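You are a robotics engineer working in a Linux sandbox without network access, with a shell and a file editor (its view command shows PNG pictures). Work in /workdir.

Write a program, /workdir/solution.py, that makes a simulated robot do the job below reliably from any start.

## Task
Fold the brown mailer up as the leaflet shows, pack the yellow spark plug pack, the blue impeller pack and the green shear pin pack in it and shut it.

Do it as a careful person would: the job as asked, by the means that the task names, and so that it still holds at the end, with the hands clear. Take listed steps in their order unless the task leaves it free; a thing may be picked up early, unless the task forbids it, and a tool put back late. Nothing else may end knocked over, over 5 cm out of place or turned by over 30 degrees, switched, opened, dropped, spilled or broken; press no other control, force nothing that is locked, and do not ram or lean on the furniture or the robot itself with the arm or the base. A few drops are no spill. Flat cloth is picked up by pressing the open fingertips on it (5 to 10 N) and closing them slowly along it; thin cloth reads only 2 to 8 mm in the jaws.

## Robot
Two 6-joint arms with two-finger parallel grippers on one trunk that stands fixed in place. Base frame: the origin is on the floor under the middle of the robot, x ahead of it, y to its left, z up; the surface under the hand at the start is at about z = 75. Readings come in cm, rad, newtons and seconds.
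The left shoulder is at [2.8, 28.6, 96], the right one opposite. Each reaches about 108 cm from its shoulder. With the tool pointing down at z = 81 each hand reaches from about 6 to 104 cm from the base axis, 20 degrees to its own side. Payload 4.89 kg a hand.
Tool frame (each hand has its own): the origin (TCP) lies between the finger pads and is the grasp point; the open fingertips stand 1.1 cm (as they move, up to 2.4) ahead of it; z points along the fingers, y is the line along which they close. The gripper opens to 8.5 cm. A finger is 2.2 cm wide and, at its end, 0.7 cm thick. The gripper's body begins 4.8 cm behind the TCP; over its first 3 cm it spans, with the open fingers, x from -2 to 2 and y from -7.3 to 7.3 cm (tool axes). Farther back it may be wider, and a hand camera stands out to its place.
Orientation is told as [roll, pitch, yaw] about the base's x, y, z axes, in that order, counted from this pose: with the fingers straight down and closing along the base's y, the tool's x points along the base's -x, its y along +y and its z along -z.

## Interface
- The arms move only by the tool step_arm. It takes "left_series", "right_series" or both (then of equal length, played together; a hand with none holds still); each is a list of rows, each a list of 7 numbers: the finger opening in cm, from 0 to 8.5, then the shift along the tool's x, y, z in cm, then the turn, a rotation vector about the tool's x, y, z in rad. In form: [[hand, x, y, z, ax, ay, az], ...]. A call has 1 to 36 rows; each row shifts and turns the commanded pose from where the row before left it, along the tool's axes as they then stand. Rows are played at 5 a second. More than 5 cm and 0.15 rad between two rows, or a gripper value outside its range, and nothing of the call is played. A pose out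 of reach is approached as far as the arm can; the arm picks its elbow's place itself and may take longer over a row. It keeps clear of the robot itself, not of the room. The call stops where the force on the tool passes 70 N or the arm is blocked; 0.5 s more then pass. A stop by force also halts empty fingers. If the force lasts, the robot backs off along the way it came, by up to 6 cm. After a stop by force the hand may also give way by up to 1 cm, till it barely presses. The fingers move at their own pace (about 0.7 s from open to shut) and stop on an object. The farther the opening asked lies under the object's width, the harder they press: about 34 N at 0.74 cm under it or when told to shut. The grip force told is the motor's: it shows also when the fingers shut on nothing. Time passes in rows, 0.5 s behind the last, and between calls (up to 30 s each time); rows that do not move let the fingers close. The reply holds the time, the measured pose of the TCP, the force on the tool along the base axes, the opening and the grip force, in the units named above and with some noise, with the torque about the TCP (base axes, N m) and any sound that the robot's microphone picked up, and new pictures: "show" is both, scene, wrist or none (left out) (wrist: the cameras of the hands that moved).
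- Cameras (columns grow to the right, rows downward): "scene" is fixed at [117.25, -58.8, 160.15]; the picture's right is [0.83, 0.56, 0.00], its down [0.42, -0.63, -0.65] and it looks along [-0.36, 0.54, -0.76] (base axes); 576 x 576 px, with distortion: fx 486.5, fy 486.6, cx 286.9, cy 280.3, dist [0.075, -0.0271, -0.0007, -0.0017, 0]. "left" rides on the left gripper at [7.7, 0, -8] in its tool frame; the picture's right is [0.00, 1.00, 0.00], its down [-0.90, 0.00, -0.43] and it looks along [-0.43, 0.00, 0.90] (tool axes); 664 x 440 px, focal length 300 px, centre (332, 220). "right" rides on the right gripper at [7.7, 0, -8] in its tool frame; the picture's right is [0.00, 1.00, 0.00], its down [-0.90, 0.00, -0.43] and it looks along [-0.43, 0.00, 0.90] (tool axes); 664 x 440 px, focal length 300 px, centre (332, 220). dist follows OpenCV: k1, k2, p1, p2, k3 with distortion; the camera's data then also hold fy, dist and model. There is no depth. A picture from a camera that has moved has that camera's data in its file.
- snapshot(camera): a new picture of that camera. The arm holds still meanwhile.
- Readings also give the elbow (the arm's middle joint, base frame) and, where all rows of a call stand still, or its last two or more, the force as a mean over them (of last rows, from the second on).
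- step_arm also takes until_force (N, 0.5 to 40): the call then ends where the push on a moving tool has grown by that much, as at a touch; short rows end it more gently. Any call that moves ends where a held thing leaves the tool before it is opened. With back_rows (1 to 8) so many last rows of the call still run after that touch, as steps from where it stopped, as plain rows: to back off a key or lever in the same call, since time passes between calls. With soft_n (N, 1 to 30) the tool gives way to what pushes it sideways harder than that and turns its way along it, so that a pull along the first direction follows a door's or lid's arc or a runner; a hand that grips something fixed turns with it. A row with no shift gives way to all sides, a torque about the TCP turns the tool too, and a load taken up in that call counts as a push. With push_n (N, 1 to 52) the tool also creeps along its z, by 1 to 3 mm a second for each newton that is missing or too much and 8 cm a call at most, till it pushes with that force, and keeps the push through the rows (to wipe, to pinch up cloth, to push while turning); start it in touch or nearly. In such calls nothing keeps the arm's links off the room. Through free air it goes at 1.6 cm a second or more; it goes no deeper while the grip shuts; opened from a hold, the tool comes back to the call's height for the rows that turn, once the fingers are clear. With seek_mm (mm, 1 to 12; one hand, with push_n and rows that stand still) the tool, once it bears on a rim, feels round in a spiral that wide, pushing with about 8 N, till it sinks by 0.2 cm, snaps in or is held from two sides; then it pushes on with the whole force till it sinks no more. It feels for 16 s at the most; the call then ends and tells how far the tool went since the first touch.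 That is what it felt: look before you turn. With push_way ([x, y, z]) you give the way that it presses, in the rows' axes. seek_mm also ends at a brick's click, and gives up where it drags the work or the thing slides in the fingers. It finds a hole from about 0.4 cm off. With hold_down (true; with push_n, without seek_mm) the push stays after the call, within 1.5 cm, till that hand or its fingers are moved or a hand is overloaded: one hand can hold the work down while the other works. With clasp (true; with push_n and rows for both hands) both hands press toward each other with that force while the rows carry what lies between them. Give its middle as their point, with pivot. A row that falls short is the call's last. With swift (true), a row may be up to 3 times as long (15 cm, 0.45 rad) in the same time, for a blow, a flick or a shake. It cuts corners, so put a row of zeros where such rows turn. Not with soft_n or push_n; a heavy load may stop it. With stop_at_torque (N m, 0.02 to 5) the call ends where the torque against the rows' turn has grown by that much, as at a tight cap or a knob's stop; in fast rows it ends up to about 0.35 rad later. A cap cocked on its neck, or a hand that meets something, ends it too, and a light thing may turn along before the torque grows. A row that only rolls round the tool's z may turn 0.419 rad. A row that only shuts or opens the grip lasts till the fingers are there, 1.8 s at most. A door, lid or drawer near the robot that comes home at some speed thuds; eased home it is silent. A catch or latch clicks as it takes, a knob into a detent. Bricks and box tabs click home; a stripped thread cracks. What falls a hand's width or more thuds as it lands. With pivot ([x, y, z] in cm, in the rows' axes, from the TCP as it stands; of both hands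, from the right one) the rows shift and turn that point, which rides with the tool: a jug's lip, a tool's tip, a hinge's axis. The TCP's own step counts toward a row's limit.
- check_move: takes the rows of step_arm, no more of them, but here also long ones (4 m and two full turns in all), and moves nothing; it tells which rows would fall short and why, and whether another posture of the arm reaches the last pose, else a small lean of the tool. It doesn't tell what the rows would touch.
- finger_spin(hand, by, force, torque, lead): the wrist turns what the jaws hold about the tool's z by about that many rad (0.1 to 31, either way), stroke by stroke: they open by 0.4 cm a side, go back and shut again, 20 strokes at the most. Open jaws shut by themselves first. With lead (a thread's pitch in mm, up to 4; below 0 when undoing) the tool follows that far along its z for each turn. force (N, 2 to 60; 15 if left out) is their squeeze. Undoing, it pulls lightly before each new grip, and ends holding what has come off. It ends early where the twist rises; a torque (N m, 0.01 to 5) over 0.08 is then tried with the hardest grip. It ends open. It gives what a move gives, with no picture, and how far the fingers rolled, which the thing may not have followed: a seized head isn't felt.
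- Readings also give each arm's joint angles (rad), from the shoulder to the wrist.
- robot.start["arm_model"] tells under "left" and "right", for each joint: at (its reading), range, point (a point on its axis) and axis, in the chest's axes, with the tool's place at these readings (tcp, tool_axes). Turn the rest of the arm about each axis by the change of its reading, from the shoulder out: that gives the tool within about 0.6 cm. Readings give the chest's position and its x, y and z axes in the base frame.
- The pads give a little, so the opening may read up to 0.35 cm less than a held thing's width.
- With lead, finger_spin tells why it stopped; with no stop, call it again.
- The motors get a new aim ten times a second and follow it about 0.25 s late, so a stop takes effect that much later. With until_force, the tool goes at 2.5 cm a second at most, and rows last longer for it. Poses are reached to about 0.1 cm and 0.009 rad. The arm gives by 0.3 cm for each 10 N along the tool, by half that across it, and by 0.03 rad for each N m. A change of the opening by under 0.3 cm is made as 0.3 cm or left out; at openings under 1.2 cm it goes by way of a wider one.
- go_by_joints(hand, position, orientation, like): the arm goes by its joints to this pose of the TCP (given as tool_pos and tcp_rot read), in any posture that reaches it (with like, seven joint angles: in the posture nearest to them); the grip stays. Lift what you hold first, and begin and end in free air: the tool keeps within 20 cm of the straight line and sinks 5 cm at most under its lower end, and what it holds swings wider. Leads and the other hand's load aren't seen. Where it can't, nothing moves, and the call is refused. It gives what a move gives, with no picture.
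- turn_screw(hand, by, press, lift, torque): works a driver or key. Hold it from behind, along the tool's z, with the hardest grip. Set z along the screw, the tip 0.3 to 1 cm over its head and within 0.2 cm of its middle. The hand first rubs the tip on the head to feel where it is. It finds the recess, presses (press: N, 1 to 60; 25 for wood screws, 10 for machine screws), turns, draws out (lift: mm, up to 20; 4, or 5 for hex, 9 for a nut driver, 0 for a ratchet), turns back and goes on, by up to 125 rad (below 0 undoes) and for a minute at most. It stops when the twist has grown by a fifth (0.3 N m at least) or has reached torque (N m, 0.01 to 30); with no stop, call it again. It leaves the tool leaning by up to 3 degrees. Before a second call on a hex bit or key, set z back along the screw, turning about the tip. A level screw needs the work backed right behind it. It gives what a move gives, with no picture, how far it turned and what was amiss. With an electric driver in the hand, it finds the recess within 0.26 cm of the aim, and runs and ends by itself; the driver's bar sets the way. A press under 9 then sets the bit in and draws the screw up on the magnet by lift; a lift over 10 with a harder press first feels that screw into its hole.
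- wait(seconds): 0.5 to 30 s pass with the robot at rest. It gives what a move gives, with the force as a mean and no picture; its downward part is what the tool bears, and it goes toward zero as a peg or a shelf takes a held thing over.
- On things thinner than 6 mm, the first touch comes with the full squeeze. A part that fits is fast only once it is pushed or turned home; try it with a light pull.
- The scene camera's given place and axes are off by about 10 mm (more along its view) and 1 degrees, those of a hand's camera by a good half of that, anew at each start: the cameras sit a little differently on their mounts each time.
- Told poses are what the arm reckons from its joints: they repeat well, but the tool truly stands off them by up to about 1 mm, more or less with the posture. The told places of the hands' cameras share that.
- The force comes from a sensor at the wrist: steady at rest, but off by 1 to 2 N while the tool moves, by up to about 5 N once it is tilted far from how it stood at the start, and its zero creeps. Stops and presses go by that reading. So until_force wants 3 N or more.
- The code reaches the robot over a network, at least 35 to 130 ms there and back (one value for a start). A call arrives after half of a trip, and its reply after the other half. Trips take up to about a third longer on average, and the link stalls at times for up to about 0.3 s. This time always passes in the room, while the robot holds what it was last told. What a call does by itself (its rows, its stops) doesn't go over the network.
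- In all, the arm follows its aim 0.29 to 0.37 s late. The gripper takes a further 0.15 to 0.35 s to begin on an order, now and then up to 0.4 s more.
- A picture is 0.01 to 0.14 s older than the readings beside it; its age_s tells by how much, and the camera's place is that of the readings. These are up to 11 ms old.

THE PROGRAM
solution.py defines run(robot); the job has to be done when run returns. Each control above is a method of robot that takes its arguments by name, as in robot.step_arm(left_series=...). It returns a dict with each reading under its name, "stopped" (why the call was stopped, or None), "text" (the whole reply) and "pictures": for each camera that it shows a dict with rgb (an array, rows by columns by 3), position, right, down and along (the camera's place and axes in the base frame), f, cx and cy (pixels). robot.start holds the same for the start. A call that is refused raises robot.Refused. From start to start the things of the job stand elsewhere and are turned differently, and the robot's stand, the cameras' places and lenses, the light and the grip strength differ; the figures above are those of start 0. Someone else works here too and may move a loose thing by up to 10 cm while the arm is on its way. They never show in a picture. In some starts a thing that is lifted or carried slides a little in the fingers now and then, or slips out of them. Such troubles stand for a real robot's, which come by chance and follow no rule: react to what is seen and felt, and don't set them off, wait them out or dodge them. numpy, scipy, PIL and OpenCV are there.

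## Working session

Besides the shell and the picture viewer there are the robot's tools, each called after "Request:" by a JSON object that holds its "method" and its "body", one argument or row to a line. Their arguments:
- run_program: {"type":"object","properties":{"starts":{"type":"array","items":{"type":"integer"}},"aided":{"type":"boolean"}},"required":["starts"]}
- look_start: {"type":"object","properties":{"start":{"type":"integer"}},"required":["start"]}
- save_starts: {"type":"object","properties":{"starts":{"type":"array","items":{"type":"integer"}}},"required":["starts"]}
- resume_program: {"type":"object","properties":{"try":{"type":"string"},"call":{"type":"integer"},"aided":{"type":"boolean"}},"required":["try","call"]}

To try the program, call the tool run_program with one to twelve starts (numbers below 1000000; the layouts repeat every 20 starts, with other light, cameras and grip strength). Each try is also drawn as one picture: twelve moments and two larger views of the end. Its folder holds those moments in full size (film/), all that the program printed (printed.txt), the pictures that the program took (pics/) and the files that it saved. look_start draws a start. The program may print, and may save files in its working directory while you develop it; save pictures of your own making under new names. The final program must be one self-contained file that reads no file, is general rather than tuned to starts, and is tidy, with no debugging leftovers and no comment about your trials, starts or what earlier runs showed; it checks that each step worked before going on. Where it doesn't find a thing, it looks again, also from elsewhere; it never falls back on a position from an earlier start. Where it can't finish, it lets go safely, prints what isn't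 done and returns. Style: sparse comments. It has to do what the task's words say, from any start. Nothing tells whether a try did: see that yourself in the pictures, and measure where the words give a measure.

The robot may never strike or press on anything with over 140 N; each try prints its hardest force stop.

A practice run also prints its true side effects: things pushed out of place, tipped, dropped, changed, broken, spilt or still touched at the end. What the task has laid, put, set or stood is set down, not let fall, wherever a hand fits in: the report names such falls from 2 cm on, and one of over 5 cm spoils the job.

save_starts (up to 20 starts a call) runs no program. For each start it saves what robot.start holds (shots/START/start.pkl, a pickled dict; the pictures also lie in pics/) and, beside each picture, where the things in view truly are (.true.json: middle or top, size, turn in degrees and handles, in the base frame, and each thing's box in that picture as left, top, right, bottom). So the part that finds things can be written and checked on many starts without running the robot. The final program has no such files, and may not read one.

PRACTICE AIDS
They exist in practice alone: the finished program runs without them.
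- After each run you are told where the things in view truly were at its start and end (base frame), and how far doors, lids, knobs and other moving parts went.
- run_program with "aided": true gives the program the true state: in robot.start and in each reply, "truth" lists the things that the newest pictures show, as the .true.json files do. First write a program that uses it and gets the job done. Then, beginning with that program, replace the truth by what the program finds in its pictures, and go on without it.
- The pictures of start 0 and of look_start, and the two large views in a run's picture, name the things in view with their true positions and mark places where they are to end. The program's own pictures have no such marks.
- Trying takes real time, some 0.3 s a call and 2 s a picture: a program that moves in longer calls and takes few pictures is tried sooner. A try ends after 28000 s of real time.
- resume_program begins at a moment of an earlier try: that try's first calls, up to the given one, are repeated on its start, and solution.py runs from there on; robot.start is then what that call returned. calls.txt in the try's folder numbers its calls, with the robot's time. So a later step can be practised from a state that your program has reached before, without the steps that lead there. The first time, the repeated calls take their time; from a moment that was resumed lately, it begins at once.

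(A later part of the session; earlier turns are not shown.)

```bash
cd /workdir; wc -l src/*.py; ls runs/068_start0/pics | head -30; cat dev/e25.py
```

```text
   42 src/a_head.py
  294 src/b_see.py
  140 src/c_arms.py
  221 src/d_job.py
  219 src/e_fold.py
  281 src/f_shut.py
 1197 total
000_left.json
000_left.png
000_right.json
000_right.png
000_scene.json
000_scene.png
002_right.json
002_right.png
005_right.json
005_right.png
007_right.json
007_right.png
010_left.json
010_left.png
012_right.json
012_right.png
013_scene.json
013_scene.png
025_scene.json
025_scene.png


def run(robot):
    a = Arms(robot)
    a.go(1, (vec(68, -40, 112), tool(180), 0), (vec(55, -62, 118), tool(180), 0), 2); a.view('right')
    a.go(1, (vec(60, -62, 118), tool(100), 0), 2); a.view('right')
    a.go(1, (vec(55, -20, 112), tool(180), 0), 2); a.view('right')
    a.go(-1, (vec(42, 22, 100), tool(100, 0, 25), 0), 2); a.view('left')
    F = rot(Z, 86) @ rot(U, 63); O = vec(55, -20.4, 75); R = F @ np.column_stack([U, Z, -V])
    pin = lambda b, g: (O + F @ V * b - R[:, 2] * tip_length(0), R, g)
    a.go(1, pin(40, 6), 1, pin(33, 6), 1); a.view('right'); a.view('scene')
    print(a.go(1, pin(27.2, 6), step=0.5, until_force=5), a.force(1))
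    print(a.set_gap(1, 0), a.force(1))
    a.wait(1); print(a.force(1), a.reply['right_wrist_torque'])
    p = a.aim[1]
    for d in (0, 0, .3), (0, 0, 1), (0, -8, 1), (0, -8, 0):
        print(a.go(1, moved(p, vec(*d)), 3, step=0.5, until_force=20), a.force(1), a.reply['right_wrist_torque'], a.gap(1))
    a.set_gap(1, 5); a.go(1, a.drawn_back(1, 8), 2); a.view('scene')
```

```bash
cd /workdir; cat src/a_head.py src/b_see.py
```

```text
"""Folds the mailer, packs the three spares packs in it and shuts it.

Units are cm, degrees and newtons. The mailer's frame has its origin on the table under the middle of the base,
u to the right as seen from the front wall, v toward the lid and z up.
"""
import re
from functools import partial
from itertools import product

import cv2
import numpy as np
from scipy.spatial.transform import Rotation

U, V, Z = np.eye(3)
TABLE = 75.0
CARD = 0.3
BOARD = 0.9
HAND = {1: 'right', -1: 'left'}


class Trouble(Exception):
    pass


def vec(*a):
    return np.array(a, float)


def unit(v):
    return np.asarray(v, float) / np.linalg.norm(v)


def rot(axis, deg):
    return cv2.Rodrigues(unit(axis) * np.radians(deg))[0]


def heading(deg):
    return vec(np.cos(np.radians(deg)), np.sin(np.radians(deg)), 0)


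def wrap(deg, period=360):
    return (deg + period / 2) % period - period / 2


# ---------------------------------------------------------------- the die-cut blank

def die():
    """Panels as (name, parent, point on the crease, direction away from the crease, convex outline)."""
    def mirrored(half):
        return half + [(-u, v) for u, v in half[::-1]]

    panels = [('base', None, None, None, mirrored([(10.33, -6.15), (10.33, 6.15)])),
              ('front wall', 'base', (0, -6.15), -V, mirrored([(10.0, -6.15), (10.0, -12.42)])),
              ('back wall', 'base', (0, 6.15), V, mirrored([(10.0, 6.15), (10.0, 12.44)])),
              ('lid', 'back wall', (0, 12.44), V, mirrored([(9.2, 12.44), (9.2, 24.42)])),
              ('tuck flap', 'lid', (0, 24.42), V,
               mirrored([(8.7, 24.42), (8.7, 27.9), (8.45, 28.95), (7.75, 29.72), (6.7, 30.02)]))]
    ear = [(10.0, 6.35), (15.55, 6.35), (15.55, 10.6), (13.1, 11.97), (10.0, 12.2)]
    wing = [(9.2, 12.62), (11.7, 13.8), (13.7, 16.3), (14.5, 17.9), (14.5, 21.85), (9.2, 23.65)]
    for k, side in HAND.items():
        for name, parent, crease, outline in [
                ('front ear', 'front wall', 10.0, [(u, -v) for u, v in ear]),
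                ('back ear', 'back wall', 10.0, ear),
                ('lid wing', 'lid', 9.2, wing),
                ('outer wall', 'base', 10.33, [(10.33, -6.25), (16.63, -6.25), (16.63, 6.25), (10.33, 6.25)]),
                ('wall top', side + ' outer wall', 16.63, [(16.63, -5.8), (17.3, -5.8), (17.3, 5.8), (16.63, 5.8)]),
                ('inner wall', side + ' wall top', 17.3, [(17.3, -5.78), (23.3, -5.5), (23.3, 5.5), (17.3, 5.78)])]:
            panels.append((f'{side} {name}', parent, (k * crease, 0), k * U, [(k * u, v) for u, v in outline]))
    return panels


class Shape:
    """Convex prisms; each has corners, points on its top, and samples along its edges with the edges' directions."""

    def __init__(self, prisms, spacing, coarse):
        self.corners, self.inner, self.samples, self.tangents = [], [], [], []
        for outline, low, high in prisms:
            faces = [np.array([(u, v, z) for u, v in outline], float) for z in (low, high)]
            edges = [(a, b) for face in faces for a, b in zip(face, np.roll(face, 1, 0))]
            if high - low > 1:
                edges += list(zip(*faces))
            points, ways = [], []
            for a, b in edges:
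                n = max(1, int(np.linalg.norm(b - a) / spacing))
                points += [a + (b - a) * (i + 0.5) / n for i in range(n)]
                ways += [unit(b - a)] * n
            us, vs = (np.linspace(a, b, 2 * int((b - a) / coarse) + 3)[1::2]
                      for a, b in zip(np.min(outline, 0), np.max(outline, 0)))
            self.inner.append(np.array([(u, v, high) for u in us for v in vs
                                        if cv2.pointPolygonTest(np.float32(outline), (u, v), False) > 0]))
            self.corners.append(np.vstack(faces))
            self.samples.append(np.array(points))
            self.tangents.append(np.array(ways))

    def posed(self, parts, state):
        return [points @ R.T + origin for points, (R, origin) in zip(parts, self.frames(state))]


class Mailer(Shape):
    PANELS = die()
    HINGES = [panel[0] for panel in PANELS[1:]]

    def __init__(self):
        super().__init__([(panel[4], -CARD / 2, CARD / 2) for panel in self.PANELS], 0.6, 3.5)

    def frames(self, state):
        frames = {}
        for name, parent, crease, out, _ in self.PANELS:
            if parent is None:
                frames[name] = (rot(Z, state['yaw']) @ rot(-V, state['roll']),
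                                vec(state['x'], state['y'], TABLE + CARD / 2 + state['z']))
            else:
                R, origin = frames[parent]
                turn, point = rot((out[1], -out[0], 0), state[name]), vec(*crease, 0)
                frames[name] = R @ turn, origin + R @ (point - turn @ point)
        return list(frames.values())

    @staticmethod
    def contrast(view):
        return view.red - view.blue - 0.12, view.card, view.table, view.likeness


class Pack(Shape):
    def __init__(self, name, length, width, height, colour):
        self.name, self.length, self.width, self.height, self.colour = name, length, width, height, colour
        outline = [(a * length / 2, b * width / 2) for a, b in ((1, 1), (-1, 1), (-1, -1), (1, -1))]
        super().__init__([(outline, 0, height)], 0.4, 0.9)

    @staticmethod
    def frames(state):
        return [(rot(Z, state['yaw']), vec(state['x'], state['y'], TABLE + state['z']))]

    def contrast(self, view):
        coloured = morph(self.colour(view.red, view.blue) & (view.light > 22), cv2.MORPH_OPEN, 2)
        body = morph(coloured, cv2.MORPH_CLOSE, 11)
        band = view.light < 0.62 * cv2.morphologyEx(view.light, cv2.MORPH_CLOSE, np.ones((13, 13), np.uint8))
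        ground = morph((view.card | view.table) & ~band, cv2.MORPH_OPEN, 3) & ~body
        tone = cv2.GaussianBlur(0.5 - ground.astype(np.float32), (0, 0), 1.0)
        return tone, morph(body, cv2.MORPH_DILATE, 25) & ~ground, ground, body - np.float32(1) * ground


MAILER = Mailer()
GREEN = Pack('green shear pin pack', 7.0, 4.2, 2.0, lambda red, blue: (red < -0.3) & (blue < -0.15))
YELLOW = Pack('yellow spark plug pack', 9.0, 2.6, 2.4, lambda red, blue: (red > 0) & (blue < -0.65 - 1.5 * red))
BLUE = Pack('blue impeller pack', 5.6, 5.4, 2.6, lambda red, blue: (red < -0.35) & (blue > 0.3))


# ---------------------------------------------------------------- pictures

HALO = 0.6  # pixels by which blur widens a bright outline
GRID = np.stack(np.meshgrid(np.arange(0.0, 130), np.arange(-100.0, 100), [TABLE], indexing='ij'), -1)[:, :, 0]


def morph(mask, operation, size):
    return cv2.morphologyEx(mask.view(np.uint8), operation, np.ones((size, size), np.uint8)) > 0


def sample(image, pixels, smooth=False):
    if image.dtype == bool:
        image = image.view(np.uint8)
    pixels = pixels.astype(np.float32).reshape(len(pixels), -1, 2)
    return cv2.remap(image, pixels, None, cv2.INTER_LINEAR if smooth else cv2.INTER_NEAREST)


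def table_tint(tints, red, blue):
    """Adds these tints to the camera's tally, and finds the table's: the card's lies a fixed step from it."""
    tints += np.histogram2d(red, blue, 80, [(-1, 1)] * 2)[0]
    count, levels = cv2.GaussianBlur(tints, (0, 0), 1), np.arange(-1, 1, 0.025) + 0.0125
    reds, blues = levels[:-16, None], levels[None, 14:]
    usual = np.exp(-((reds + 0.22) ** 2 + (blues - 0.06) ** 2) / 0.08)
    pairs = count[:-16, 14:] * np.sqrt(count[16:, :-14] + 1) * usual
    row, column = np.unravel_index(pairs.argmax(), pairs.shape)
    return reds[row, 0], blues[0, column]


class View:
    """A picture, its colours balanced on the table top and sorted into card and table.

    mount corrects the camera's told place and axes; a state may add to it under the keys (camera, 0..5).
    """

    def __init__(self, camera, picture, mount, tints):
        self.camera, self.lens, self.mount, self.contrasts = camera, picture, mount, {}
        self.axes = np.array([picture['right'], picture['down'], picture['along']], float)
        self.position = np.array(picture['position'], float)
        rgb = cv2.GaussianBlur(picture['rgb'].astype(np.float32), (0, 0), 0.7) + 3
        self.size = rgb.shape[:2]
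        red, blue = np.log(rgb[..., 0] / rgb[..., 1]), np.log(rgb[..., 2] / rgb[..., 1])
        lit = rgb[..., 1] > 70
        tint = table_tint(tints, red[lit], blue[lit])
        top = lit & (abs(red - tint[0]) < 0.13) & (abs(blue - tint[1]) < 0.13)
        if top.mean() > 0.02:
            tint = np.median(red[top]), np.median(blue[top])
        rgb *= np.exp([-0.22 - tint[0], 0, 0.06 - tint[1]]).astype(np.float32)
        self.red, self.blue = np.log(rgb[..., 0] / rgb[..., 1]), np.log(rgb[..., 2] / rgb[..., 1])
        self.light = rgb[..., 1]
        self.table = (abs(self.red + 0.24) < 0.17) & (abs(self.blue - 0.07) < 0.15) & (self.light > 25)
        self.card = ((self.red > 0.1) & (self.red < 0.75) & (self.blue < -0.15) & (self.blue > -0.5 - 1.2 * self.red)
                     & (rgb[..., 0] - rgb[..., 2] > 16))
        self.likeness = self.card - np.float32(2) * self.table

    def against(self, free):
        """Takes brown for the mailer only in front of free table, since board and floor are brown too."""
        row, column = np.indices(self.size)
        lens = self.lens
        rays = np.dstack([column - lens['cx'], row - lens['cy'], np.full(self.size, lens['f'])]) @ self.axes
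        ground = self.position + rays * (TABLE - self.position[2]) / np.minimum(rays[..., 2:], -1)
        self.likeness[self.card & (sample(morph(free, cv2.MORPH_ERODE, 3), (ground - GRID[0, 0])[..., 1::-1]) == 0)] = 0
        return self

    def contrast(self, shape):
        """Images of: a tone that is positive on the shape, its inside, its background, and the likeness to it."""
        if shape not in self.contrasts:
            self.contrasts[shape] = shape.contrast(self)
        return self.contrasts[shape]

    def project(self, points, state):
        mount, lens = self.mount + [state.get((self.camera, i), 0.0) for i in range(6)], self.lens
        p = (points - self.position) @ (Rotation.from_rotvec(np.radians(mount[3:])).as_matrix() @ self.axes).T
        p += mount[:3]
        depth = np.maximum(p[..., 2], 1.0)
        x, y = p[..., 0] / depth, p[..., 1] / depth
        if lens.get('dist') is not None:
            k1, k2, p1, p2, k3 = lens['dist']
            r2 = np.minimum(x * x + y * y, 1.0)
            radial = 1 + r2 * (k1 + r2 * (k2 + r2 * k3))
            x, y = (x * radial + 2 * p1 * x * y + p2 * (r2 + 2 * x * x),
                    y * radial + p1 * (r2 + 2 * y * y) + 2 * p2 * x * y)
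        return np.stack([lens['cx'] + lens['f'] * x, lens['cy'] + lens.get('fy', lens['f']) * y], -1) - 0.5

    def silhouette(self, shape, state, scale=1):
        mask = np.zeros((self.size[0] * scale, self.size[1] * scale), np.uint8)
        for corners in shape.posed(shape.corners, state):
            pixels = np.clip((self.project(corners, state) + 0.5) * scale - 0.5, -4000, 4000)
            cv2.fillConvexPoly(mask, cv2.convexHull(np.round(pixels * 16).astype(np.int32)), 1, shift=4)
        return mask


def outline_offsets(view, shape, state, reach):
    """The samples on the shape's silhouette, their outward normals, and how far out the seen outline lies."""
    points = np.vstack(shape.posed(shape.samples, state))
    pixels = view.project(points, state)
    ahead = [p + 0.1 * t for p, t in zip(shape.samples, shape.tangents)]
    along = view.project(np.vstack(shape.posed(ahead, state)), state) - pixels
    normals = along[:, ::-1] * (1, -1) / (np.linalg.norm(along, axis=1, keepdims=True) + 1e-9)
    mask = view.silhouette(shape, state, 3)
    probes = pixels[:, None] + normals[:, None] * vec(-4, -2, -0.7, 0.7, 2, 4)[:, None]
    covered = sample(mask, (probes + 0.5) * 3 - 0.5) > 0
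    flip = covered[:, 3]
    normals[flip], covered[flip] = -normals[flip], covered[flip, ::-1]
    framed = np.all((pixels > 4) & (pixels < np.array(view.size[::-1]) - 5), 1)
    index = np.flatnonzero(framed & covered[:, 1] & covered[:, 2] & ~covered[:, 3:].any(1)
                           & ((points - view.position) @ view.axes[2] > 5))
    if not len(index):
        return index, normals[index], np.zeros(0), np.zeros(0, bool)
    steps = np.arange(-reach - 3, reach + 5.0)
    probes = pixels[index, None] + normals[index, None] * steps[:, None]
    tone, inner, outer, _ = view.contrast(shape)
    tone, inner, outer = sample(tone, probes, True), sample(inner, probes) > 0, sample(outer, probes) > 0
    a, b = tone[:, 3:-4], tone[:, 4:-3]
    crossing = (a > 0) & (b <= 0) & (inner[:, 1:-6] | inner[:, :-7]) & (outer[:, 6:-1] | outer[:, 7:])
    offsets = np.where(crossing, steps[3:-4] + a / np.maximum(a - b, 1e-6) - HALO, np.inf)
    offsets = offsets[np.arange(len(index)), abs(offsets).argmin(1)]
    # where the outside is seen just inside the outline, or the outline is found, the sample tells something
    telling = np.isfinite(offsets) | outer[:, reach]
    return index, normals[index], offsets, telling


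def fit(views, shape, state, spread, reaches=(24, 16, 10, 6, 4, 3, 3)):
    """Moves the entries of state that spread names till the shape's outline lies on the pictures.

    Returns the new state, and the count and share of outline samples that agree with it.
    """
    names, state = list(spread), dict(state)
    prior, sigma = np.array([state.get(n, 0.0) for n in names]), np.array([spread[n] for n in names], float)
    values = prior.copy()
    for reach in reaches:
        state.update(zip(names, values))
        H, g, agree, told = np.diag(sigma ** -2), (prior - values) / sigma ** 2, 0, 0
        points = np.vstack(shape.posed(shape.samples, state))
        trials = [{**state, n: state[n] + 0.02} for n in names]
        moved = [points if isinstance(n, tuple) else np.vstack(shape.posed(shape.samples, t))
                 for n, t in zip(names, trials)]
        for view in views:
            index, normals, offsets, telling = outline_offsets(view, shape, state, reach)
            agree, told = agree + np.sum(abs(offsets) < 2), told + telling.sum()
            found = np.isfinite(offsets)
            if found.sum() < 3:
                continue
            index, normals, offsets = index[found], normals[found], offsets[found]
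            here = view.project(points[index], state)
            J = np.stack([np.sum((view.project(p[index], t) - here) * normals, 1) / 0.02
                          for p, t in zip(moved, trials)], 1)
            noise = max(1.0, reach / 3)
            weights = 1 / (1 + (offsets / noise) ** 2) / noise ** 2 / max(1.0, len(index) / 50)
            H += J.T @ (J * weights[:, None])
            g += J.T @ (weights * offsets)
        values = values + np.linalg.solve(H, g)
    state.update(zip(names, values))
    return state, agree, agree / max(told, 1)


def search(views, shape, state, reach, step, yaws):
    """For each yaw the place within reach that lays the shape best on its colour; the best of them first."""
    local = np.vstack(shape.posed(shape.inner, {**state, 'x': 0, 'y': 0, 'yaw': 0}))
    shifts = np.arange(-reach, reach + step / 2, step)
    places = np.array([(state['x'] + a, state['y'] + b, 0) for a in shifts for b in shifts])
    found = []
    for yaw in yaws:
        points = places[:, None] + local @ rot(Z, yaw).T
        scores = sum(sample(view.contrast(shape)[3], view.project(points, state)).mean(1) for view in views)
        x, y, _ = places[scores >= scores.max() - 0.02].mean(0) if reach < 6 else places[scores.argmax()]
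        found.append((scores.max(), {**state, 'x': x, 'y': y, 'yaw': yaw}))
    return [state for _, state in sorted(found, key=lambda entry: -entry[0])]


def find(views, shape, state, reach, step, yaws, spread):
    """Searches coarsely, then finely, and fits; returns the best result of fit."""
    results = []
    for rough in search(views, shape, state, reach, step, yaws)[:4]:
        close = search(views, shape, rough, 1.5 * step, step / 4, rough['yaw'] + np.arange(-6, 7, 3))[0]
        results.append(fit(views, shape, close, spread))
    return max(results, key=lambda result: result[1] * result[2])


def choose(views, state, options):
    """The mailer's state with that option whose silhouette covers most card and least table.

    What the pictures cannot tell apart is settled by the nearness to the given state.
    """
    def score(option):
        trial = {**state, **option}
        covered = sum(np.sign(view.likeness[view.silhouette(MAILER, trial) > 0]).sum() for view in views)
        return covered - 2 * sum(abs(value - state[name]) for name, value in option.items())

    return {**state, **max(options, key=score)}
```

```bash
cd /workdir; cat src/c_arms.py src/d_job.py
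```

```text
# ---------------------------------------------------------------- the arms

def tip_length(gap):
    """How far the fingertips stand ahead of the TCP at this opening."""
    return np.sqrt(5.75 ** 2 - (gap / 2 - 0.55) ** 2) - 3.3


def tip_extent(R, way):
    return 1.1 * abs(R[:, 0] @ way) + 0.7 * abs(R[:, 1] @ way)


def tool(camera=-90, lean_u=0, lean_v=0):
    """Tool axes: pointing down with the camera toward that heading, then the wrist leant toward u and v."""
    x = heading(camera)
    R = np.column_stack([x, np.cross(-Z, x), -Z])
    lean = np.hypot(lean_u, lean_v)
    return rot((-lean_v, lean_u, 0), lean) @ R if lean > 1e-6 else R


def outward(k, lean=0):
    return tool(90 - 90 * k, lean * k)


def moved(pose, shift=(0, 0, 0), gap=None):
    return pose[0] + shift, pose[1], pose[2] if gap is None else gap


def trace(start, route, step, turn):
    """One pose (position, axes, opening) a row; a number in the route stands for so many rows at rest."""
    path = []
    for goal in route:
        if isinstance(goal, int):
            path += [start] * goal
            continue
        shift, spin = goal[0] - start[0], Rotation.from_matrix(start[1].T @ goal[1]).as_rotvec()
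        n = int(np.ceil(max(np.linalg.norm(shift) / step, np.linalg.norm(spin) / turn, 1) - 1e-6))
        path += [(start[0] + shift * i / n, start[1] @ Rotation.from_rotvec(spin * i / n).as_matrix(), goal[2])
                 for i in range(1, n + 1)]
        start = goal
    return path


def rows(start, path):
    return [[float(np.clip(b[2], 0, 8.5)), *(a[1].T @ (b[0] - a[0])).tolist(),
             *Rotation.from_matrix(a[1].T @ b[1]).as_rotvec().tolist()] for a, b in zip([start] + path, path)]


def padded(paths):
    count = max(map(len, paths.values()))
    return {k: path + path[-1:] * (count - len(path)) for k, path in paths.items()}, count


class Arms:
    """The hands are 1 (right) and -1 (left), like the sides of the mailer."""

    def __init__(self, robot):
        self.robot, self.reply, self.clicks = robot, robot.start, 0
        self.mounts = {camera: np.zeros(6) for camera in ('scene', 'left', 'right')}
        self.tints = {camera: np.zeros((80, 80)) for camera in self.mounts}
        self.aim = {k: (*self.pose(k), self.gap(k)) for k in HAND}

    def pose(self, k):
        turn = Rotation.from_euler('xyz', self.reply[HAND[k] + '_tcp_rot']).as_matrix()
        return np.array(self.reply[HAND[k] + '_tool_pos'], float), turn @ np.diag([-1.0, 1, -1])

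    def force(self, k):
        return np.array(self.reply[HAND[k] + '_contact_force'], float)

    def gap(self, k):
        return float(np.clip(self.reply[HAND[k] + '_finger_gap'], 0, 8.5))

    def note(self, reply):
        self.reply = reply
        self.clicks += sum(sounds.count('click') for sounds in re.findall('heard:.*', reply['text']))

    def sync(self, k):
        self.aim[k] = (*self.pose(k), self.aim[k][2])

    def move(self, routes, step=4.0, turn=0.14, carrying=False, **options):
        """Plays the hands' routes together. Returns whether that ended early, at a touch that was asked for."""
        paths, count = padded({k: trace(self.aim[k], route, step, turn) for k, route in routes.items()})
        for first in range(0, count, 36):
            series = {HAND[k] + '_series': rows(self.aim[k], path[first:first + 36]) for k, path in paths.items()}
            self.note(self.robot.step_arm(**series, **options))
            stopped = self.reply['stopped'] or ''
            row = re.search(r'row (\d+)', stopped)
            last = min(first + (int(row[1]) if row else 36), count) - 1
            self.aim.update({k: path[last] for k, path in paths.items()})
            if stopped:
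                for k in HAND:
                    self.sync(k)
                if 'as was asked' in stopped:
                    return True
                if 'held thing left' in stopped and (not carrying or self.gap(1) > self.aim[1][2] + 0.4):
                    return self.move({k: path[last:] for k, path in paths.items()}, step, turn, carrying, **options)
                raise Trouble(stopped)
            for k in paths:
                if f'{HAND[k]} hand out of reach' in self.reply['text'] and self.astray(k) > 0.6:
                    self.sync(k)
                    raise Trouble(f'the {HAND[k]} hand does not reach')
        for k in paths:
            if np.linalg.norm(self.force(k)) < 3 and self.astray(k) > 0.3:
                self.sync(k)
        return False

    def astray(self, k):
        """How far the hand stands off its aim, beyond what the force on it accounts for."""
        (p, R), (q, Q, _) = self.pose(k), self.aim[k]
        turned = Rotation.from_matrix(R.T @ Q).magnitude()
        return max(np.linalg.norm(p - q), 12 * turned) - np.linalg.norm(self.force(k)) / 20

    def reaches(self, routes):
        series = {HAND[k] + '_series': rows(self.aim[k], path) for k, path in padded(routes)[0].items()}
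        return 'fall short' not in self.robot.check_move(**series)['text']

    def go(self, k, *route, **options):
        return self.move({k: route}, **options)

    def set_gap(self, k, gap):
        self.go(k, moved(self.aim[k], gap=gap))
        return self.gap(k)

    def relax(self, k, gap):
        """Takes the load off the hand where it stands, and sets its opening."""
        self.go(k, (self.pose(k)[0], self.aim[k][1], gap))

    def drawn_back(self, k, by):
        return moved(self.aim[k], -by * self.aim[k][1][:, 2])

    def wait(self, seconds):
        self.note(self.robot.wait(seconds=seconds))

    def view(self, camera, reply=None):
        picture = (reply or self.robot.snapshot(camera=camera))['pictures'][camera]
        return View(camera, picture, self.mounts[camera], self.tints[camera])

    def overview(self):
        return [self.view(camera, self.reply is self.robot.start and self.reply) for camera in self.mounts]


# ---------------------------------------------------------------- finding and holding the mailer

FLAT = dict(x=65.0, y=0.0, yaw=-90.0, z=0.0, roll=0.0, **dict.fromkeys(Mailer.HINGES, 0.0))


def angles(hinge, low, high, step=6):
    return [{hinge: angle} for angle in range(low, high + 1, step)]


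def hinged(origin, out, up, r, deg):
    """The point at r along a panel that has turned from out toward up, and the normal of its outer face."""
    c, s = np.cos(np.radians(deg)), np.sin(np.radians(deg))
    return origin + r * (out * c + up * s), out * s - up * c


def require(condition, trouble):
    if not condition:
        raise Trouble(trouble)


class Bench:
    def __init__(self, robot):
        self.robot, self.arms = robot, Arms(robot)
        self.go, self.move = self.arms.go, self.arms.move
        self.state, self.doubts, self.packs = dict(FLAT), [], {}
        self.free = self.place = self.holder = self.picked = None

    @property
    def axes(self):
        return rot(Z, self.state['yaw'])

    def point(self, local):
        return vec(self.state['x'], self.state['y'], TABLE) + self.axes @ local

    def local(self, point):
        return (point - self.point((0, 0, 0))) @ self.axes

    def is_inside(self, point):
        return np.all(abs(self.local(point)[:2]) < (10, 6))

    def at(self, tips, R, gap=0.0, opening=None):
        """The pose with the middle of the fingertips, when they are gap apart, at that place in the mailer's frame."""
        return self.point(tips - R[:, 2] * tip_length(gap)), self.axes @ R, gap if opening is None else opening

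    def touching(self, R, point, normal):
        tips = point + normal * (CARD / 2 + tip_extent(R, normal))
        return self.at(np.maximum(tips, (-np.inf, -np.inf, 0.15 + tip_extent(R, Z))), R)

    def parked(self, k):
        return self.at((26 * k, -4, 20), tool())

    def tips(self, k):
        p, R = self.arms.pose(k)
        return self.local(p + R[:, 2] * tip_length(self.arms.gap(k)))

    def force(self, k):
        return self.arms.force(k) @ self.axes

    def survey(self):
        for x, y in (55, 22), (75, 22), (45, 45), (60, 30):
            if self.calibrate(self.arms.overview()):
                return
            self.move({k: [(vec(x, -k * y, TABLE + 32), tool(180), 0), 2] for k in HAND})
        raise Trouble('the flat mailer is not in sight')

    def calibrate(self, overview):
        """Finds the blank, and from three more views a hand how its camera really sits; maps table and packs."""
        spread = {'x': 3, 'y': 3, 'yaw': 8, **{(camera, i): 0.6 for camera in HAND.values() for i in range(6)}}
        rough, agree, share = find(overview, MAILER, FLAT, 54, 3, range(-180, 180, 10),
                                   {**spread, **{('scene', i): 1.2 for i in range(6)}})
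        if agree < 120 or share < 0.75:
            return False
        self.state, views = {**FLAT, 'x': rough['x'], 'y': rough['y']}, []
        for u, v, z, turned, lean in (17, -3, 25, False, 0), (16, 4, 22, True, 0), (24, -2, 14, False, 45):
            self.move({k: [self.at((u * k, v, z), outward(k) if turned else tool(lean_u=lean * k)), 2] for k in HAND})
            views += [self.arms.view(camera) for camera in HAND.values()]
        state = fit(views, MAILER, {**self.state, 'yaw': rough['yaw']}, spread)[0]
        if any(fit([view], MAILER, state, {'x': 0.01}, [3])[2] < 0.75 for view in views):
            return False
        for camera in HAND.values():
            self.arms.mounts[camera] += [state.pop((camera, i)) for i in range(6)]
        self.state = state
        views += [view for view in overview if view.camera != 'scene']
        free = morph(sum(sample(view.table, view.project(GRID, {})) for view in views) > 0, cv2.MORPH_OPEN, 3)
        blank = np.zeros(free.shape, np.uint8)
        for corners in MAILER.posed(MAILER.corners, state):
            cv2.fillConvexPoly(blank, cv2.convexHull(np.int32(np.round(corners - GRID[0, 0])[:, 1::-1])), 1)
        self.free = morph(free | morph(blank, cv2.MORPH_DILATE, 3), cv2.MORPH_CLOSE, 3)
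        for pack in GREEN, YELLOW, BLUE:
            self.packs[pack] = self.spot(pack, views, {**state, 'z': BOARD}, 54)
        return True

    def spot(self, pack, views, near, reach):
        """The pack's pose within reach of near, on the board, the table or the mailer's base; None if not seen."""
        state = {'x': near['x'], 'y': near['y'], 'z': near['z'], 'yaw': 0}
        spread = {'x': 1, 'y': 1, 'yaw': 15, 'z': 0.05}
        state = find(views, pack, state, reach, 1.5, range(0, 180, 30), spread)[0]
        place = vec(state['x'], state['y'], TABLE)
        cell = np.clip(np.round(place - GRID[0, 0])[:2].astype(int), 0, np.array(self.free.shape) - 1)
        level = CARD if self.is_inside(place) else 0 if self.free[tuple(cell)] else BOARD
        state, agree, share = fit(views, pack, {**state, 'z': level}, spread)
        return state if agree > 18 and share > 0.4 else None

    def room(self, areas, x, y, yaw):
        """The pose near this one in which these areas (u0, u1, v0, v1) of the mailer's frame lie on free table."""
        local = (GRID[:101, :101] - GRID[50, 50]) @ rot(Z, yaw)
        u, v = local[..., 0], local[..., 1]
        needed = np.any([(u >= u0) & (u <= u1) & (v >= v0) & (v <= v1) for u0, u1, v0, v1 in areas], 0)
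        cost = cv2.filter2D(np.float32(~self.free), -1, np.float32(needed))
        cost += 0.4 * (GRID[..., 0] - x) ** 2 + 0.1 * (GRID[..., 1] - y) ** 2
        return (*GRID[np.unravel_index(cost.argmin(), cost.shape)][:2], yaw)

    def look(self, hands, doubts=()):
        """Fits the mailer to new pictures from these hands; each doubt lists the ways some hinges may stand."""
        self.move({k: [1] for k in hands})
        views = [self.arms.view(HAND[k]).against(self.free) for k in hands]

        def refit(state):
            hinges = {hinge: 2 if abs(state[hinge]) > 5 else 1 for hinge in Mailer.HINGES}
            hinges.update({hinge: 4 for options in doubts for hinge in options[0]})
            return fit(views, MAILER, state, {'x': 0.8, 'y': 0.8, 'yaw': 3, **hinges})

        for displaced in False, True:
            state = self.state
            if displaced:
                yaws = state['yaw'] + np.arange(-40, 41, 8)
                state = find(views, MAILER, state, 14, 2, yaws, {'x': 1, 'y': 1, 'yaw': 4})[0]
            state, agree, share = refit(state)
            for _ in range(2 if doubts else 0):
                for options in doubts:
                    state = choose(views, state, options)
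                state, agree, share = refit(state)
            if agree > 30 and share > 0.72:
                self.state = state
                return views
        raise Trouble('the mailer does not look as expected')

    def press(self, k, u, v, R, force, gap=0, level=CARD):
        """Holds the card down at (u, v) so that it bears on the hand with about that force."""
        height, force = level + 0.05 + 1.1 * abs(R[2, 0]), self.axes @ force
        self.go(k, self.at((u, v, level + 8.7), R, gap), self.at((u, v, height + 0.9), R, gap),
                self.at((u, v, height + 0.1), R, gap), 2)
        zero = self.arms.force(k)
        self.go(k, moved(self.arms.aim[k], -force[2] / 30 * vec(0.15, 0, 1)), 2, step=0.35)
        self.go(k, moved(self.arms.aim[k], (self.arms.force(k) - zero - force) / 30), 2)
        require(self.arms.force(k)[2] - zero[2] > force[2] / 2, 'the card is not held down')

    def lift_off(self, k, by=10):
        self.go(k, (self.arms.pose(k)[0], *self.arms.aim[k][1:]), self.arms.drawn_back(k, by))

    def grip(self, k):
        """Takes the front wall from above; only then the other hand lets go of it."""
        if self.holder == k and self.arms.gap(k) > 0.15:
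            return
        self.go(k, self.at((16 * k, -6.3, 14), outward(k, 20), 4))
        if self.holder != -k:
            self.look([k])
        self.go(k, self.at((6.8 * k, -6.3, 10), outward(k, 20), 4))
        self.clasp(k)
        if self.holder == -k:
            self.release()
            self.go(-k, self.at((-20 * k, -6, 14), tool(lean_u=-45 * k)))
        self.holder = k

    def clasp(self, k):
        self.go(k, self.at((4.5 * k, -6.15, 3), outward(k, 20), 4), 1, step=1.5)
        require(0.15 < self.arms.set_gap(k, 0) < 0.7, 'the front wall is not in the fingers')
        self.state['front wall'] = 90

    def release(self):
        k, self.holder = self.holder, None
        self.arms.set_gap(k, 3.5)
        self.go(k, self.arms.drawn_back(k, 7))

    def slide(self, x, y, last):
        """Draws the mailer to that place by its front wall, and then turns it to that yaw."""
        p, R, _ = self.arms.aim[self.holder]
        p, R, route = self.local(p), self.axes.T @ R, []
        self.state.update(x=x, y=y)
        for yaw in np.linspace(self.state['yaw'], last, 2 + int(abs(self.state['yaw'] - last) / 10)):
            self.state['yaw'] = yaw
            route.append((self.point(p), self.axes @ R, 0))
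        self.go(self.holder, *route, step=2, turn=0.08)

    def tilt(self, side, about, deg):
        """The holder rolls the mailer about a line that far off its middle, to raise this side; returns its pose."""
        options = [{'roll': side * t, 'z': about * np.sin(np.radians(t))} for t in np.linspace(0, deg, 7)]
        for _ in range(3):
            p, R, _ = level = self.arms.aim[self.holder]
            turn, pivot = rot(self.axes @ -V, side * deg), self.point(-U * side * about)
            self.go(self.holder, (pivot + turn @ (p - pivot), turn @ R, 0), 2, step=1)
            view = self.arms.view(HAND[side]).against(self.free)
            if abs(choose([view], {**self.state, **options[-1]}, options)['roll']) > 0.7 * deg:
                return level
            self.lower(level, regrip=True)
            self.look([side])
        raise Trouble('the mailer slips in the fingers')

    def lower(self, level, regrip=False):
        if self.go(self.holder, level, step=1, until_force=10) or regrip:
            self.arms.set_gap(self.holder, 4)
            self.clasp(self.holder)

    def withdraw(self):
        """Sets down a held pack, unloads the card, and takes the hands clear; the holder goes last."""
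        if self.picked and self.arms.gap(1) > self.arms.aim[1][2] + 0.3:
            above = [moved(pose, Z * (TABLE + 13 - pose[0][2])) for pose in (self.arms.aim[1], self.picked)]
            self.go(1, *above, moved(self.picked, Z * 4))
            self.go(1, moved(self.picked, -Z * 0.3), step=0.3, until_force=4)
        self.picked = None
        for k in sorted(HAND, key=lambda k: (k == self.holder, self.arms.force(k)[2] > 8)):
            self.arms.relax(k, min(self.arms.gap(k) + 2, 8.5) if self.arms.gap(k) > 0.15 else 0)
            if self.tips(k)[2] < 19 or abs(self.tips(k)[0]) < 20:
                back = self.arms.drawn_back(k, 8)
                if not self.arms.reaches({k: [back]}):
                    back = moved(self.arms.aim[k], Z * 8)
                self.go(k, back, moved(back, Z * max(0, TABLE + 22 - back[0][2])), step=1.5)
        self.holder = None
        self.move({k: [self.parked(k)] for k in HAND})
```

```bash
cd /workdir; cat src/e_fold.py
```

```text
# ---------------------------------------------------------------- folding
# A crease keeps about 0.6 of the bend at which it is held for some seconds, so loose panels are bent far past square.

class Folding(Bench):
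    def arc(self, R, origin, out, r, first, last, step=8):
        return [self.touching(R, *hinged(origin, out, Z, r, deg))
                for deg in np.linspace(first, last, int(np.ceil(abs(last - first) / step)) + 1)]

    def front_wall(self):
        self.doubts = [angles('front wall', 0, 90)]
        side = 1 if self.state['yaw'] > -100 else -1
        for turn, k in product((0, 30, 55), (side, -side)):
            R = rot(Z, turn * k) @ tool(lean_v=-30)
            if self.arms.reaches({
                    k: [self.at((4.5 * k, v, z), R) for v, z in ((-12, 10), (-16.5, 3), (-15.5, 0.7), (-3, 3))],
                    -k: [self.at((2 * k, 2, z), tool(lean_u=-30 * k)) for z in (12, 1)]}):
                break
        else:
            raise Trouble('the front wall is out of reach')
        leaning, watch = tool(lean_u=-30 * k), (10 * k, -12, 18)
        self.move({k: [self.at((18 * k, -12, 18), tool())], -k: [self.at((-2 * k, 2, 12), leaning)]})
        self.look([k, -k])
        self.press(-k, 2 * k, 2, leaning, (0, 7, 32))
        for force in 14, 15, 16.5, 18, None:
            self.go(k, self.at(watch, tool()))
            self.look([k], self.doubts)
            if self.state['front wall'] > 17:
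                break
            require(force, 'the front wall does not come off the table')
            self.prise(k, force)
        crease = vec(4.5 * k, -6.15, 0.15)
        self.go(k, self.at((4.5 * k, -15.5, 3), R), self.at((4.5 * k, -14.5, 0.7), R), 1,
                *self.arc(R, crease, -V, 5, 8, 150), step=3)
        self.arms.wait(8)
        self.go(k, *self.arc(R, crease, -V, 5, 150, 75, 12), self.at((4 * k, -12, 10), R), self.at(watch, tool()))
        self.state.update({'front wall': 85, 'left front ear': -8, 'right front ear': -8})
        self.look([k], self.doubts)
        require(self.state['front wall'] > 72, 'the front wall does not stand')
        self.lift_off(-k, 14)
        self.go(1, self.parked(1))

    def prise(self, k, force):
        """Presses a fingertip's side against the front wall's edge and lifts it by friction."""
        start = vec(3 * k, -14.3, 0)
        self.go(k, self.at(start + Z * 8, tool()), self.at(start + Z * 0.8, tool()), 1,
                self.at(start + Z * 0.3, tool()), 1)
        zero = self.force(k)
        self.go(k, self.at(start - Z * 0.12, tool()), 2)
        height = self.tips(k)[2] + 0.06 if self.force(k)[2] - zero[2] > 1.5 else -0.08
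        self.go(k, self.at(start + Z * height, tool()))
        advance = 0.8
        for _ in range(7):
            half = self.axes @ V * advance / 2
            self.go(k, moved(self.arms.aim[k], half), moved(self.arms.aim[k], 2 * half), 2)
            felt = zero[1] - self.force(k)[1]
            if felt > 0.85 * force:
                break
            advance = min(0.35, (force - felt) / 24)
        arm = vec(0, self.tips(k)[1] + 1.1 + 6.15, 0)
        route = [moved(self.arms.aim[k], self.axes @ (rot(-U, deg) @ arm - arm)) for deg in range(3, 46, 3)]
        route += [moved(route[-1], self.axes @ V * by) for by in (0.4, 0.8, 1.1)]
        self.go(k, *route, 2, self.at((4 * k, -15, 6.5), tool()))

    @staticmethod
    def behind(back=0):
        """The right hand's axes at the back panels; the slight turn keeps its forearm up off the packs."""
        return rot(-U, back) @ rot(Z, max(0, 10 - back / 2)) @ tool(lean_u=53)

    def sweep(self, *keys, step=6):
        """Poses of the right finger behind the back panels.

        A key holds their angle, the distance from the crease, u, the finger's lean back and how far it reaches past.
        """
        poses = []
        for a, b in zip(keys, keys[1:]):
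            for deg, r, u, back, past in np.linspace(a, b, int(np.ceil(abs(b[0] - a[0]) / step)) + 1)[1:]:
                R = self.behind(back)
                point, normal = hinged(vec(u, 6.15, 0.15), V, Z, r, deg)
                poses.append(self.touching(R, point + R[:, 2] * (0, past, past), normal))
        return poses

    def back_wall(self):
        self.doubts = [angles('back wall', 0, 90), angles('lid', -6, 24)]
        R = self.behind()
        self.grip(-1)
        y, yaw = min(self.state['y'] + 2, 18), np.interp(self.state['y'], (20, 32), (-90, -108))
        self.slide(*self.room([(-29, 29, -7, 12), (-17, 17, 12, 33), (17, 33, 20, 33)], 52, y, yaw))
        self.place = self.room([(-29, 29, -7, 12), (-20, 20, 12, 24)], 53, y, yaw)
        self.go(1, self.parked(1))
        self.look([1])
        level = self.tilt(1, 20, 9)
        self.go(1, self.at((16, 24, 10), R), self.at((11.2, 26.6, 5), R), self.at((10.9, 26.6, 0.8), R), 1,
                self.at((6.4, 25.9, 0.8), R), step=3)
        self.lower(level)
        self.release()

        # the crease is broken with the base held; for the full bend the holder makes way, to the left side flap
        self.press(-1, -4, -1.5, tool(lean_u=-30), (0, 0, 20))
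        low, eased, high = (9, 19.8, 6.4, 0, 3), (24, 19.8, 6.4, 0, 3), (75, 19.5, 6.6, 10, 2.8)
        self.go(1, *self.sweep(low, eased, high), 5, *self.sweep(high, low, eased), step=2.5)
        self.lift_off(-1)
        self.go(-1, self.at((-19.5, 0, 12), outward(-1, 25), 8.5))
        self.state.update({'front wall': 84, 'back wall': 28})
        self.look([-1], self.doubts)
        require(self.state['back wall'] > 18, 'the back wall does not lie on the finger')
        self.press(-1, -19.5, 0, outward(-1, 25), (0, 0, 25), 8.5)
        self.look([-1])

        def over(deg):
            return deg, 6.5, 8.2, 0, 0

        self.go(1, *self.sweep(eased, (55, 19.5, 6.4, 20, 3), (72, 19, 6.8, 38, 1), (73, 13, 7.5, 38, 0),
                               (76, 7.5, 8, 35, 0), (90, 6.5, 8.2, 22, 0), over(115), over(140)),
                *self.sweep(over(140), over(156), step=2), step=2.5)
        self.arms.wait(8)
        self.go(1, *self.sweep(over(156), over(115), (81, 7, 8.2, 28, 0)), self.at((19, 12, 9), self.behind(25)),
                self.at((26, -2, 20), tool(lean_u=55)))
        self.state.update({'back wall': 86, 'lid': 1, 'left back ear': -14, 'right back ear': -14})
        self.look([1], self.doubts)
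        require(self.state['back wall'] > 74, 'the back wall does not stand')
        self.lift_off(-1)

    def ears(self, k):
        names = {end: f'{HAND[k]} {name} ear' for end, name in ((-1, 'front'), (1, 'back'))}
        self.doubts = [angles(name, -12, 90, 17) for name in names.values()]
        self.grip(-k)
        self.slide(*self.place)
        self.look([k])
        for end, name in names.items():
            if self.state[name] < 72:
                self.ear(k, end)
                self.state[name] = 87
        self.go(k, self.at((17 * k, 0, 16), outward(k)))
        self.look([k], self.doubts)
        require(min(self.state[name] for name in names.values()) > 72, 'an ear is not folded in')

    def ear(self, k, end):
        R, first = rot(Z, -8 * k * end) @ tool(lean_u=47 * k), -52 if end > 0 else -40

        def at(deg, z):
            return self.touching(R, *hinged(vec(10 * k, 6.15 * end, z), U * k, -V * end, 4.9, deg))

        self.go(k, self.at((19 * k, 12 * end, 6), R), at(first, 3), 1,
                *[at(deg, np.interp(deg, (50, 152), (3, 1.7))) for deg in np.linspace(first + 12, 152, 17)], step=3)
        self.arms.wait(6)
        self.go(k, *[at(deg, np.interp(deg, (90, 152), (1, 1.7))) for deg in np.linspace(152, 78, 7)],
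                self.at((15 * k, 0, 4), R), self.at((19 * k, 0, 6), R))

    def side_wall(self, k):
        outer, top, inner = names = [f'{HAND[k]} {name}' for name in ('outer wall', 'wall top', 'inner wall')]
        locked = dict(zip(names, (90, 82, 97)))
        sprung = [(deg, 0, 0) for deg in range(0, 60, 10)] + [(50, 20, 30), (50, 45, 40), (50, 58, 22), (50, 38, 66)]
        self.doubts = [[locked] + [dict(zip(names, bends)) for bends in sprung]]
        out, R = U * k, tool(lean_u=45 * k)
        self.grip(-k)
        self.slide(*self.place)
        self.go(k, self.at((16 * k, -2, 18), tool()))
        self.look([k])
        if self.state[top] + self.state[inner] > 40:
            aside = moved(self.rolling(k, 64), self.axes @ out * 7)
            self.go(k, moved(aside, Z * 8), aside, *[self.rolling(k, deg) for deg in range(64, 89, 8)], step=2)
        else:
            self.go(k, self.at(out * 26 + Z * 12, R))
            about = 20 if self.state[f'{HAND[-k]} outer wall'] < 45 else 10.5
            level = self.state[outer] < 20 and self.tilt(k, about, np.degrees(6.6 / (about + 23.5)))
            self.go(k, self.at(out * 25.5 + Z * 1.9, R), 1, self.at(out * 21.5 + Z * 1.9, R), step=3)
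            if level:
                self.lower(level)
            self.go(k, *self.arc(R, out * 10.33 + Z * 0.15, out, 10.2, 24, 88), 1)
            self.state.update(zip(names, (85, 6, 5)))
            self.look([k], [[{outer: 0}, {outer: 85}]])
            require(self.state[outer] > 60, 'the side flap did not come up')
            self.go(k, *[self.rolling(k, 2, gap) for gap in np.linspace(1, 8.2, 9)], 3,
                    *[self.rolling(k, deg) for deg in range(8, 89, 8)])
        self.go(k, *[self.rolling(k, deg) for deg in range(92, 153, 4)], 1)
        self.lock(k)
        self.go(k, self.at((14 * k, -2, 16), tool()))
        self.state.update({**locked, 'front wall': 90, 'back wall': 88})
        self.state.update({f'{HAND[k]} {name} ear': 90 for name in ('front', 'back')})
        self.look([k], self.doubts)
        require(self.state[outer] > 80, 'the side wall does not stand')

    def astride(self, k, inner, lean, gap=None):
        """The inner fingertip at that point and, unless a gap is given, the outer pad on the outer wall."""
        across = U * k * np.cos(np.radians(lean)) - Z * np.sin(np.radians(lean))
        if gap is None:
            gap = (10.5 + 3.7 * np.sin(np.radians(max(0, -lean))) - inner[0] * k) / (across[0] * k)
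        return self.at(inner + across * gap / 2, tool(lean_u=lean * k), gap)

    def rolling(self, k, deg, gap=8.2):
        """The pose that holds the outer wall upright and the inner wall bent over by deg."""
        top, _ = hinged(vec(10.33 * k, 0, 6.45), Z, -U * k, 0.67, min(deg * 0.8, 90))
        point, normal = hinged(top, Z, -U * k, np.interp(deg, (0, 45, 90, 130, 152), (4, 5.1, 5.1, 5.2, 5.4)), deg)
        lean = np.interp(deg, (0, 60, 90, 120, 152), (45, 45, 35, 20, -8))
        inner = point + normal * (0.15 + 0.75 * max(0, np.cos(np.radians(deg + lean))))
        return self.astride(k, inner, lean, np.interp(deg, (72, 88), (gap, 7.6)) if deg < 90 else None)

    def lock(self, k):
        """Squeezes the inner wall home, with the hand leant so that its palm can then press the tabs in."""
        def at(u, z, lean_u, gap):
            return self.at((u * k, 1.5, z), rot(V, lean_u * k) @ tool(lean_v=-35), 1, gap)

        clicks = self.arms.clicks + 2
        self.go(k, *[self.astride(k, vec(u * k, 0, 2), -8) for u in np.linspace(7.4, 8.9, 4)])
        for squeeze in 0.75, 0, 0, 0:
            self.go(k, at(9.9, 2.4, -4, 2), at(10, 1.9, -4, 2), at(10.1, 1.9, -4, squeeze), 3,
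                    at(10.4, 2, 0, squeeze), 4)
            if self.arms.gap(k) < 1:
                break
        require(0.7 < self.arms.gap(k) < 1.2, 'the inner wall is not down')
        for z, gap in (0.8, squeeze), *product((0.5, 0.1, -0.3), (1.3, 0.75)), (-0.6, 1.3), (-0.6, 0):
            if self.arms.clicks < clicks:
                self.go(k, at(10.4 if gap > 1 else 10.2, z, 0, gap), 4, step=0.25)
        self.arms.relax(k, self.arms.aim[k][2])
        self.arms.set_gap(k, 2.5)
        self.go(k, at(10, 3, 0, 2.5), self.at((10 * k, 0, 10), tool(lean_v=-10), 2.5))
        require(self.arms.clicks >= clicks - 1, 'the tabs did not click')
```

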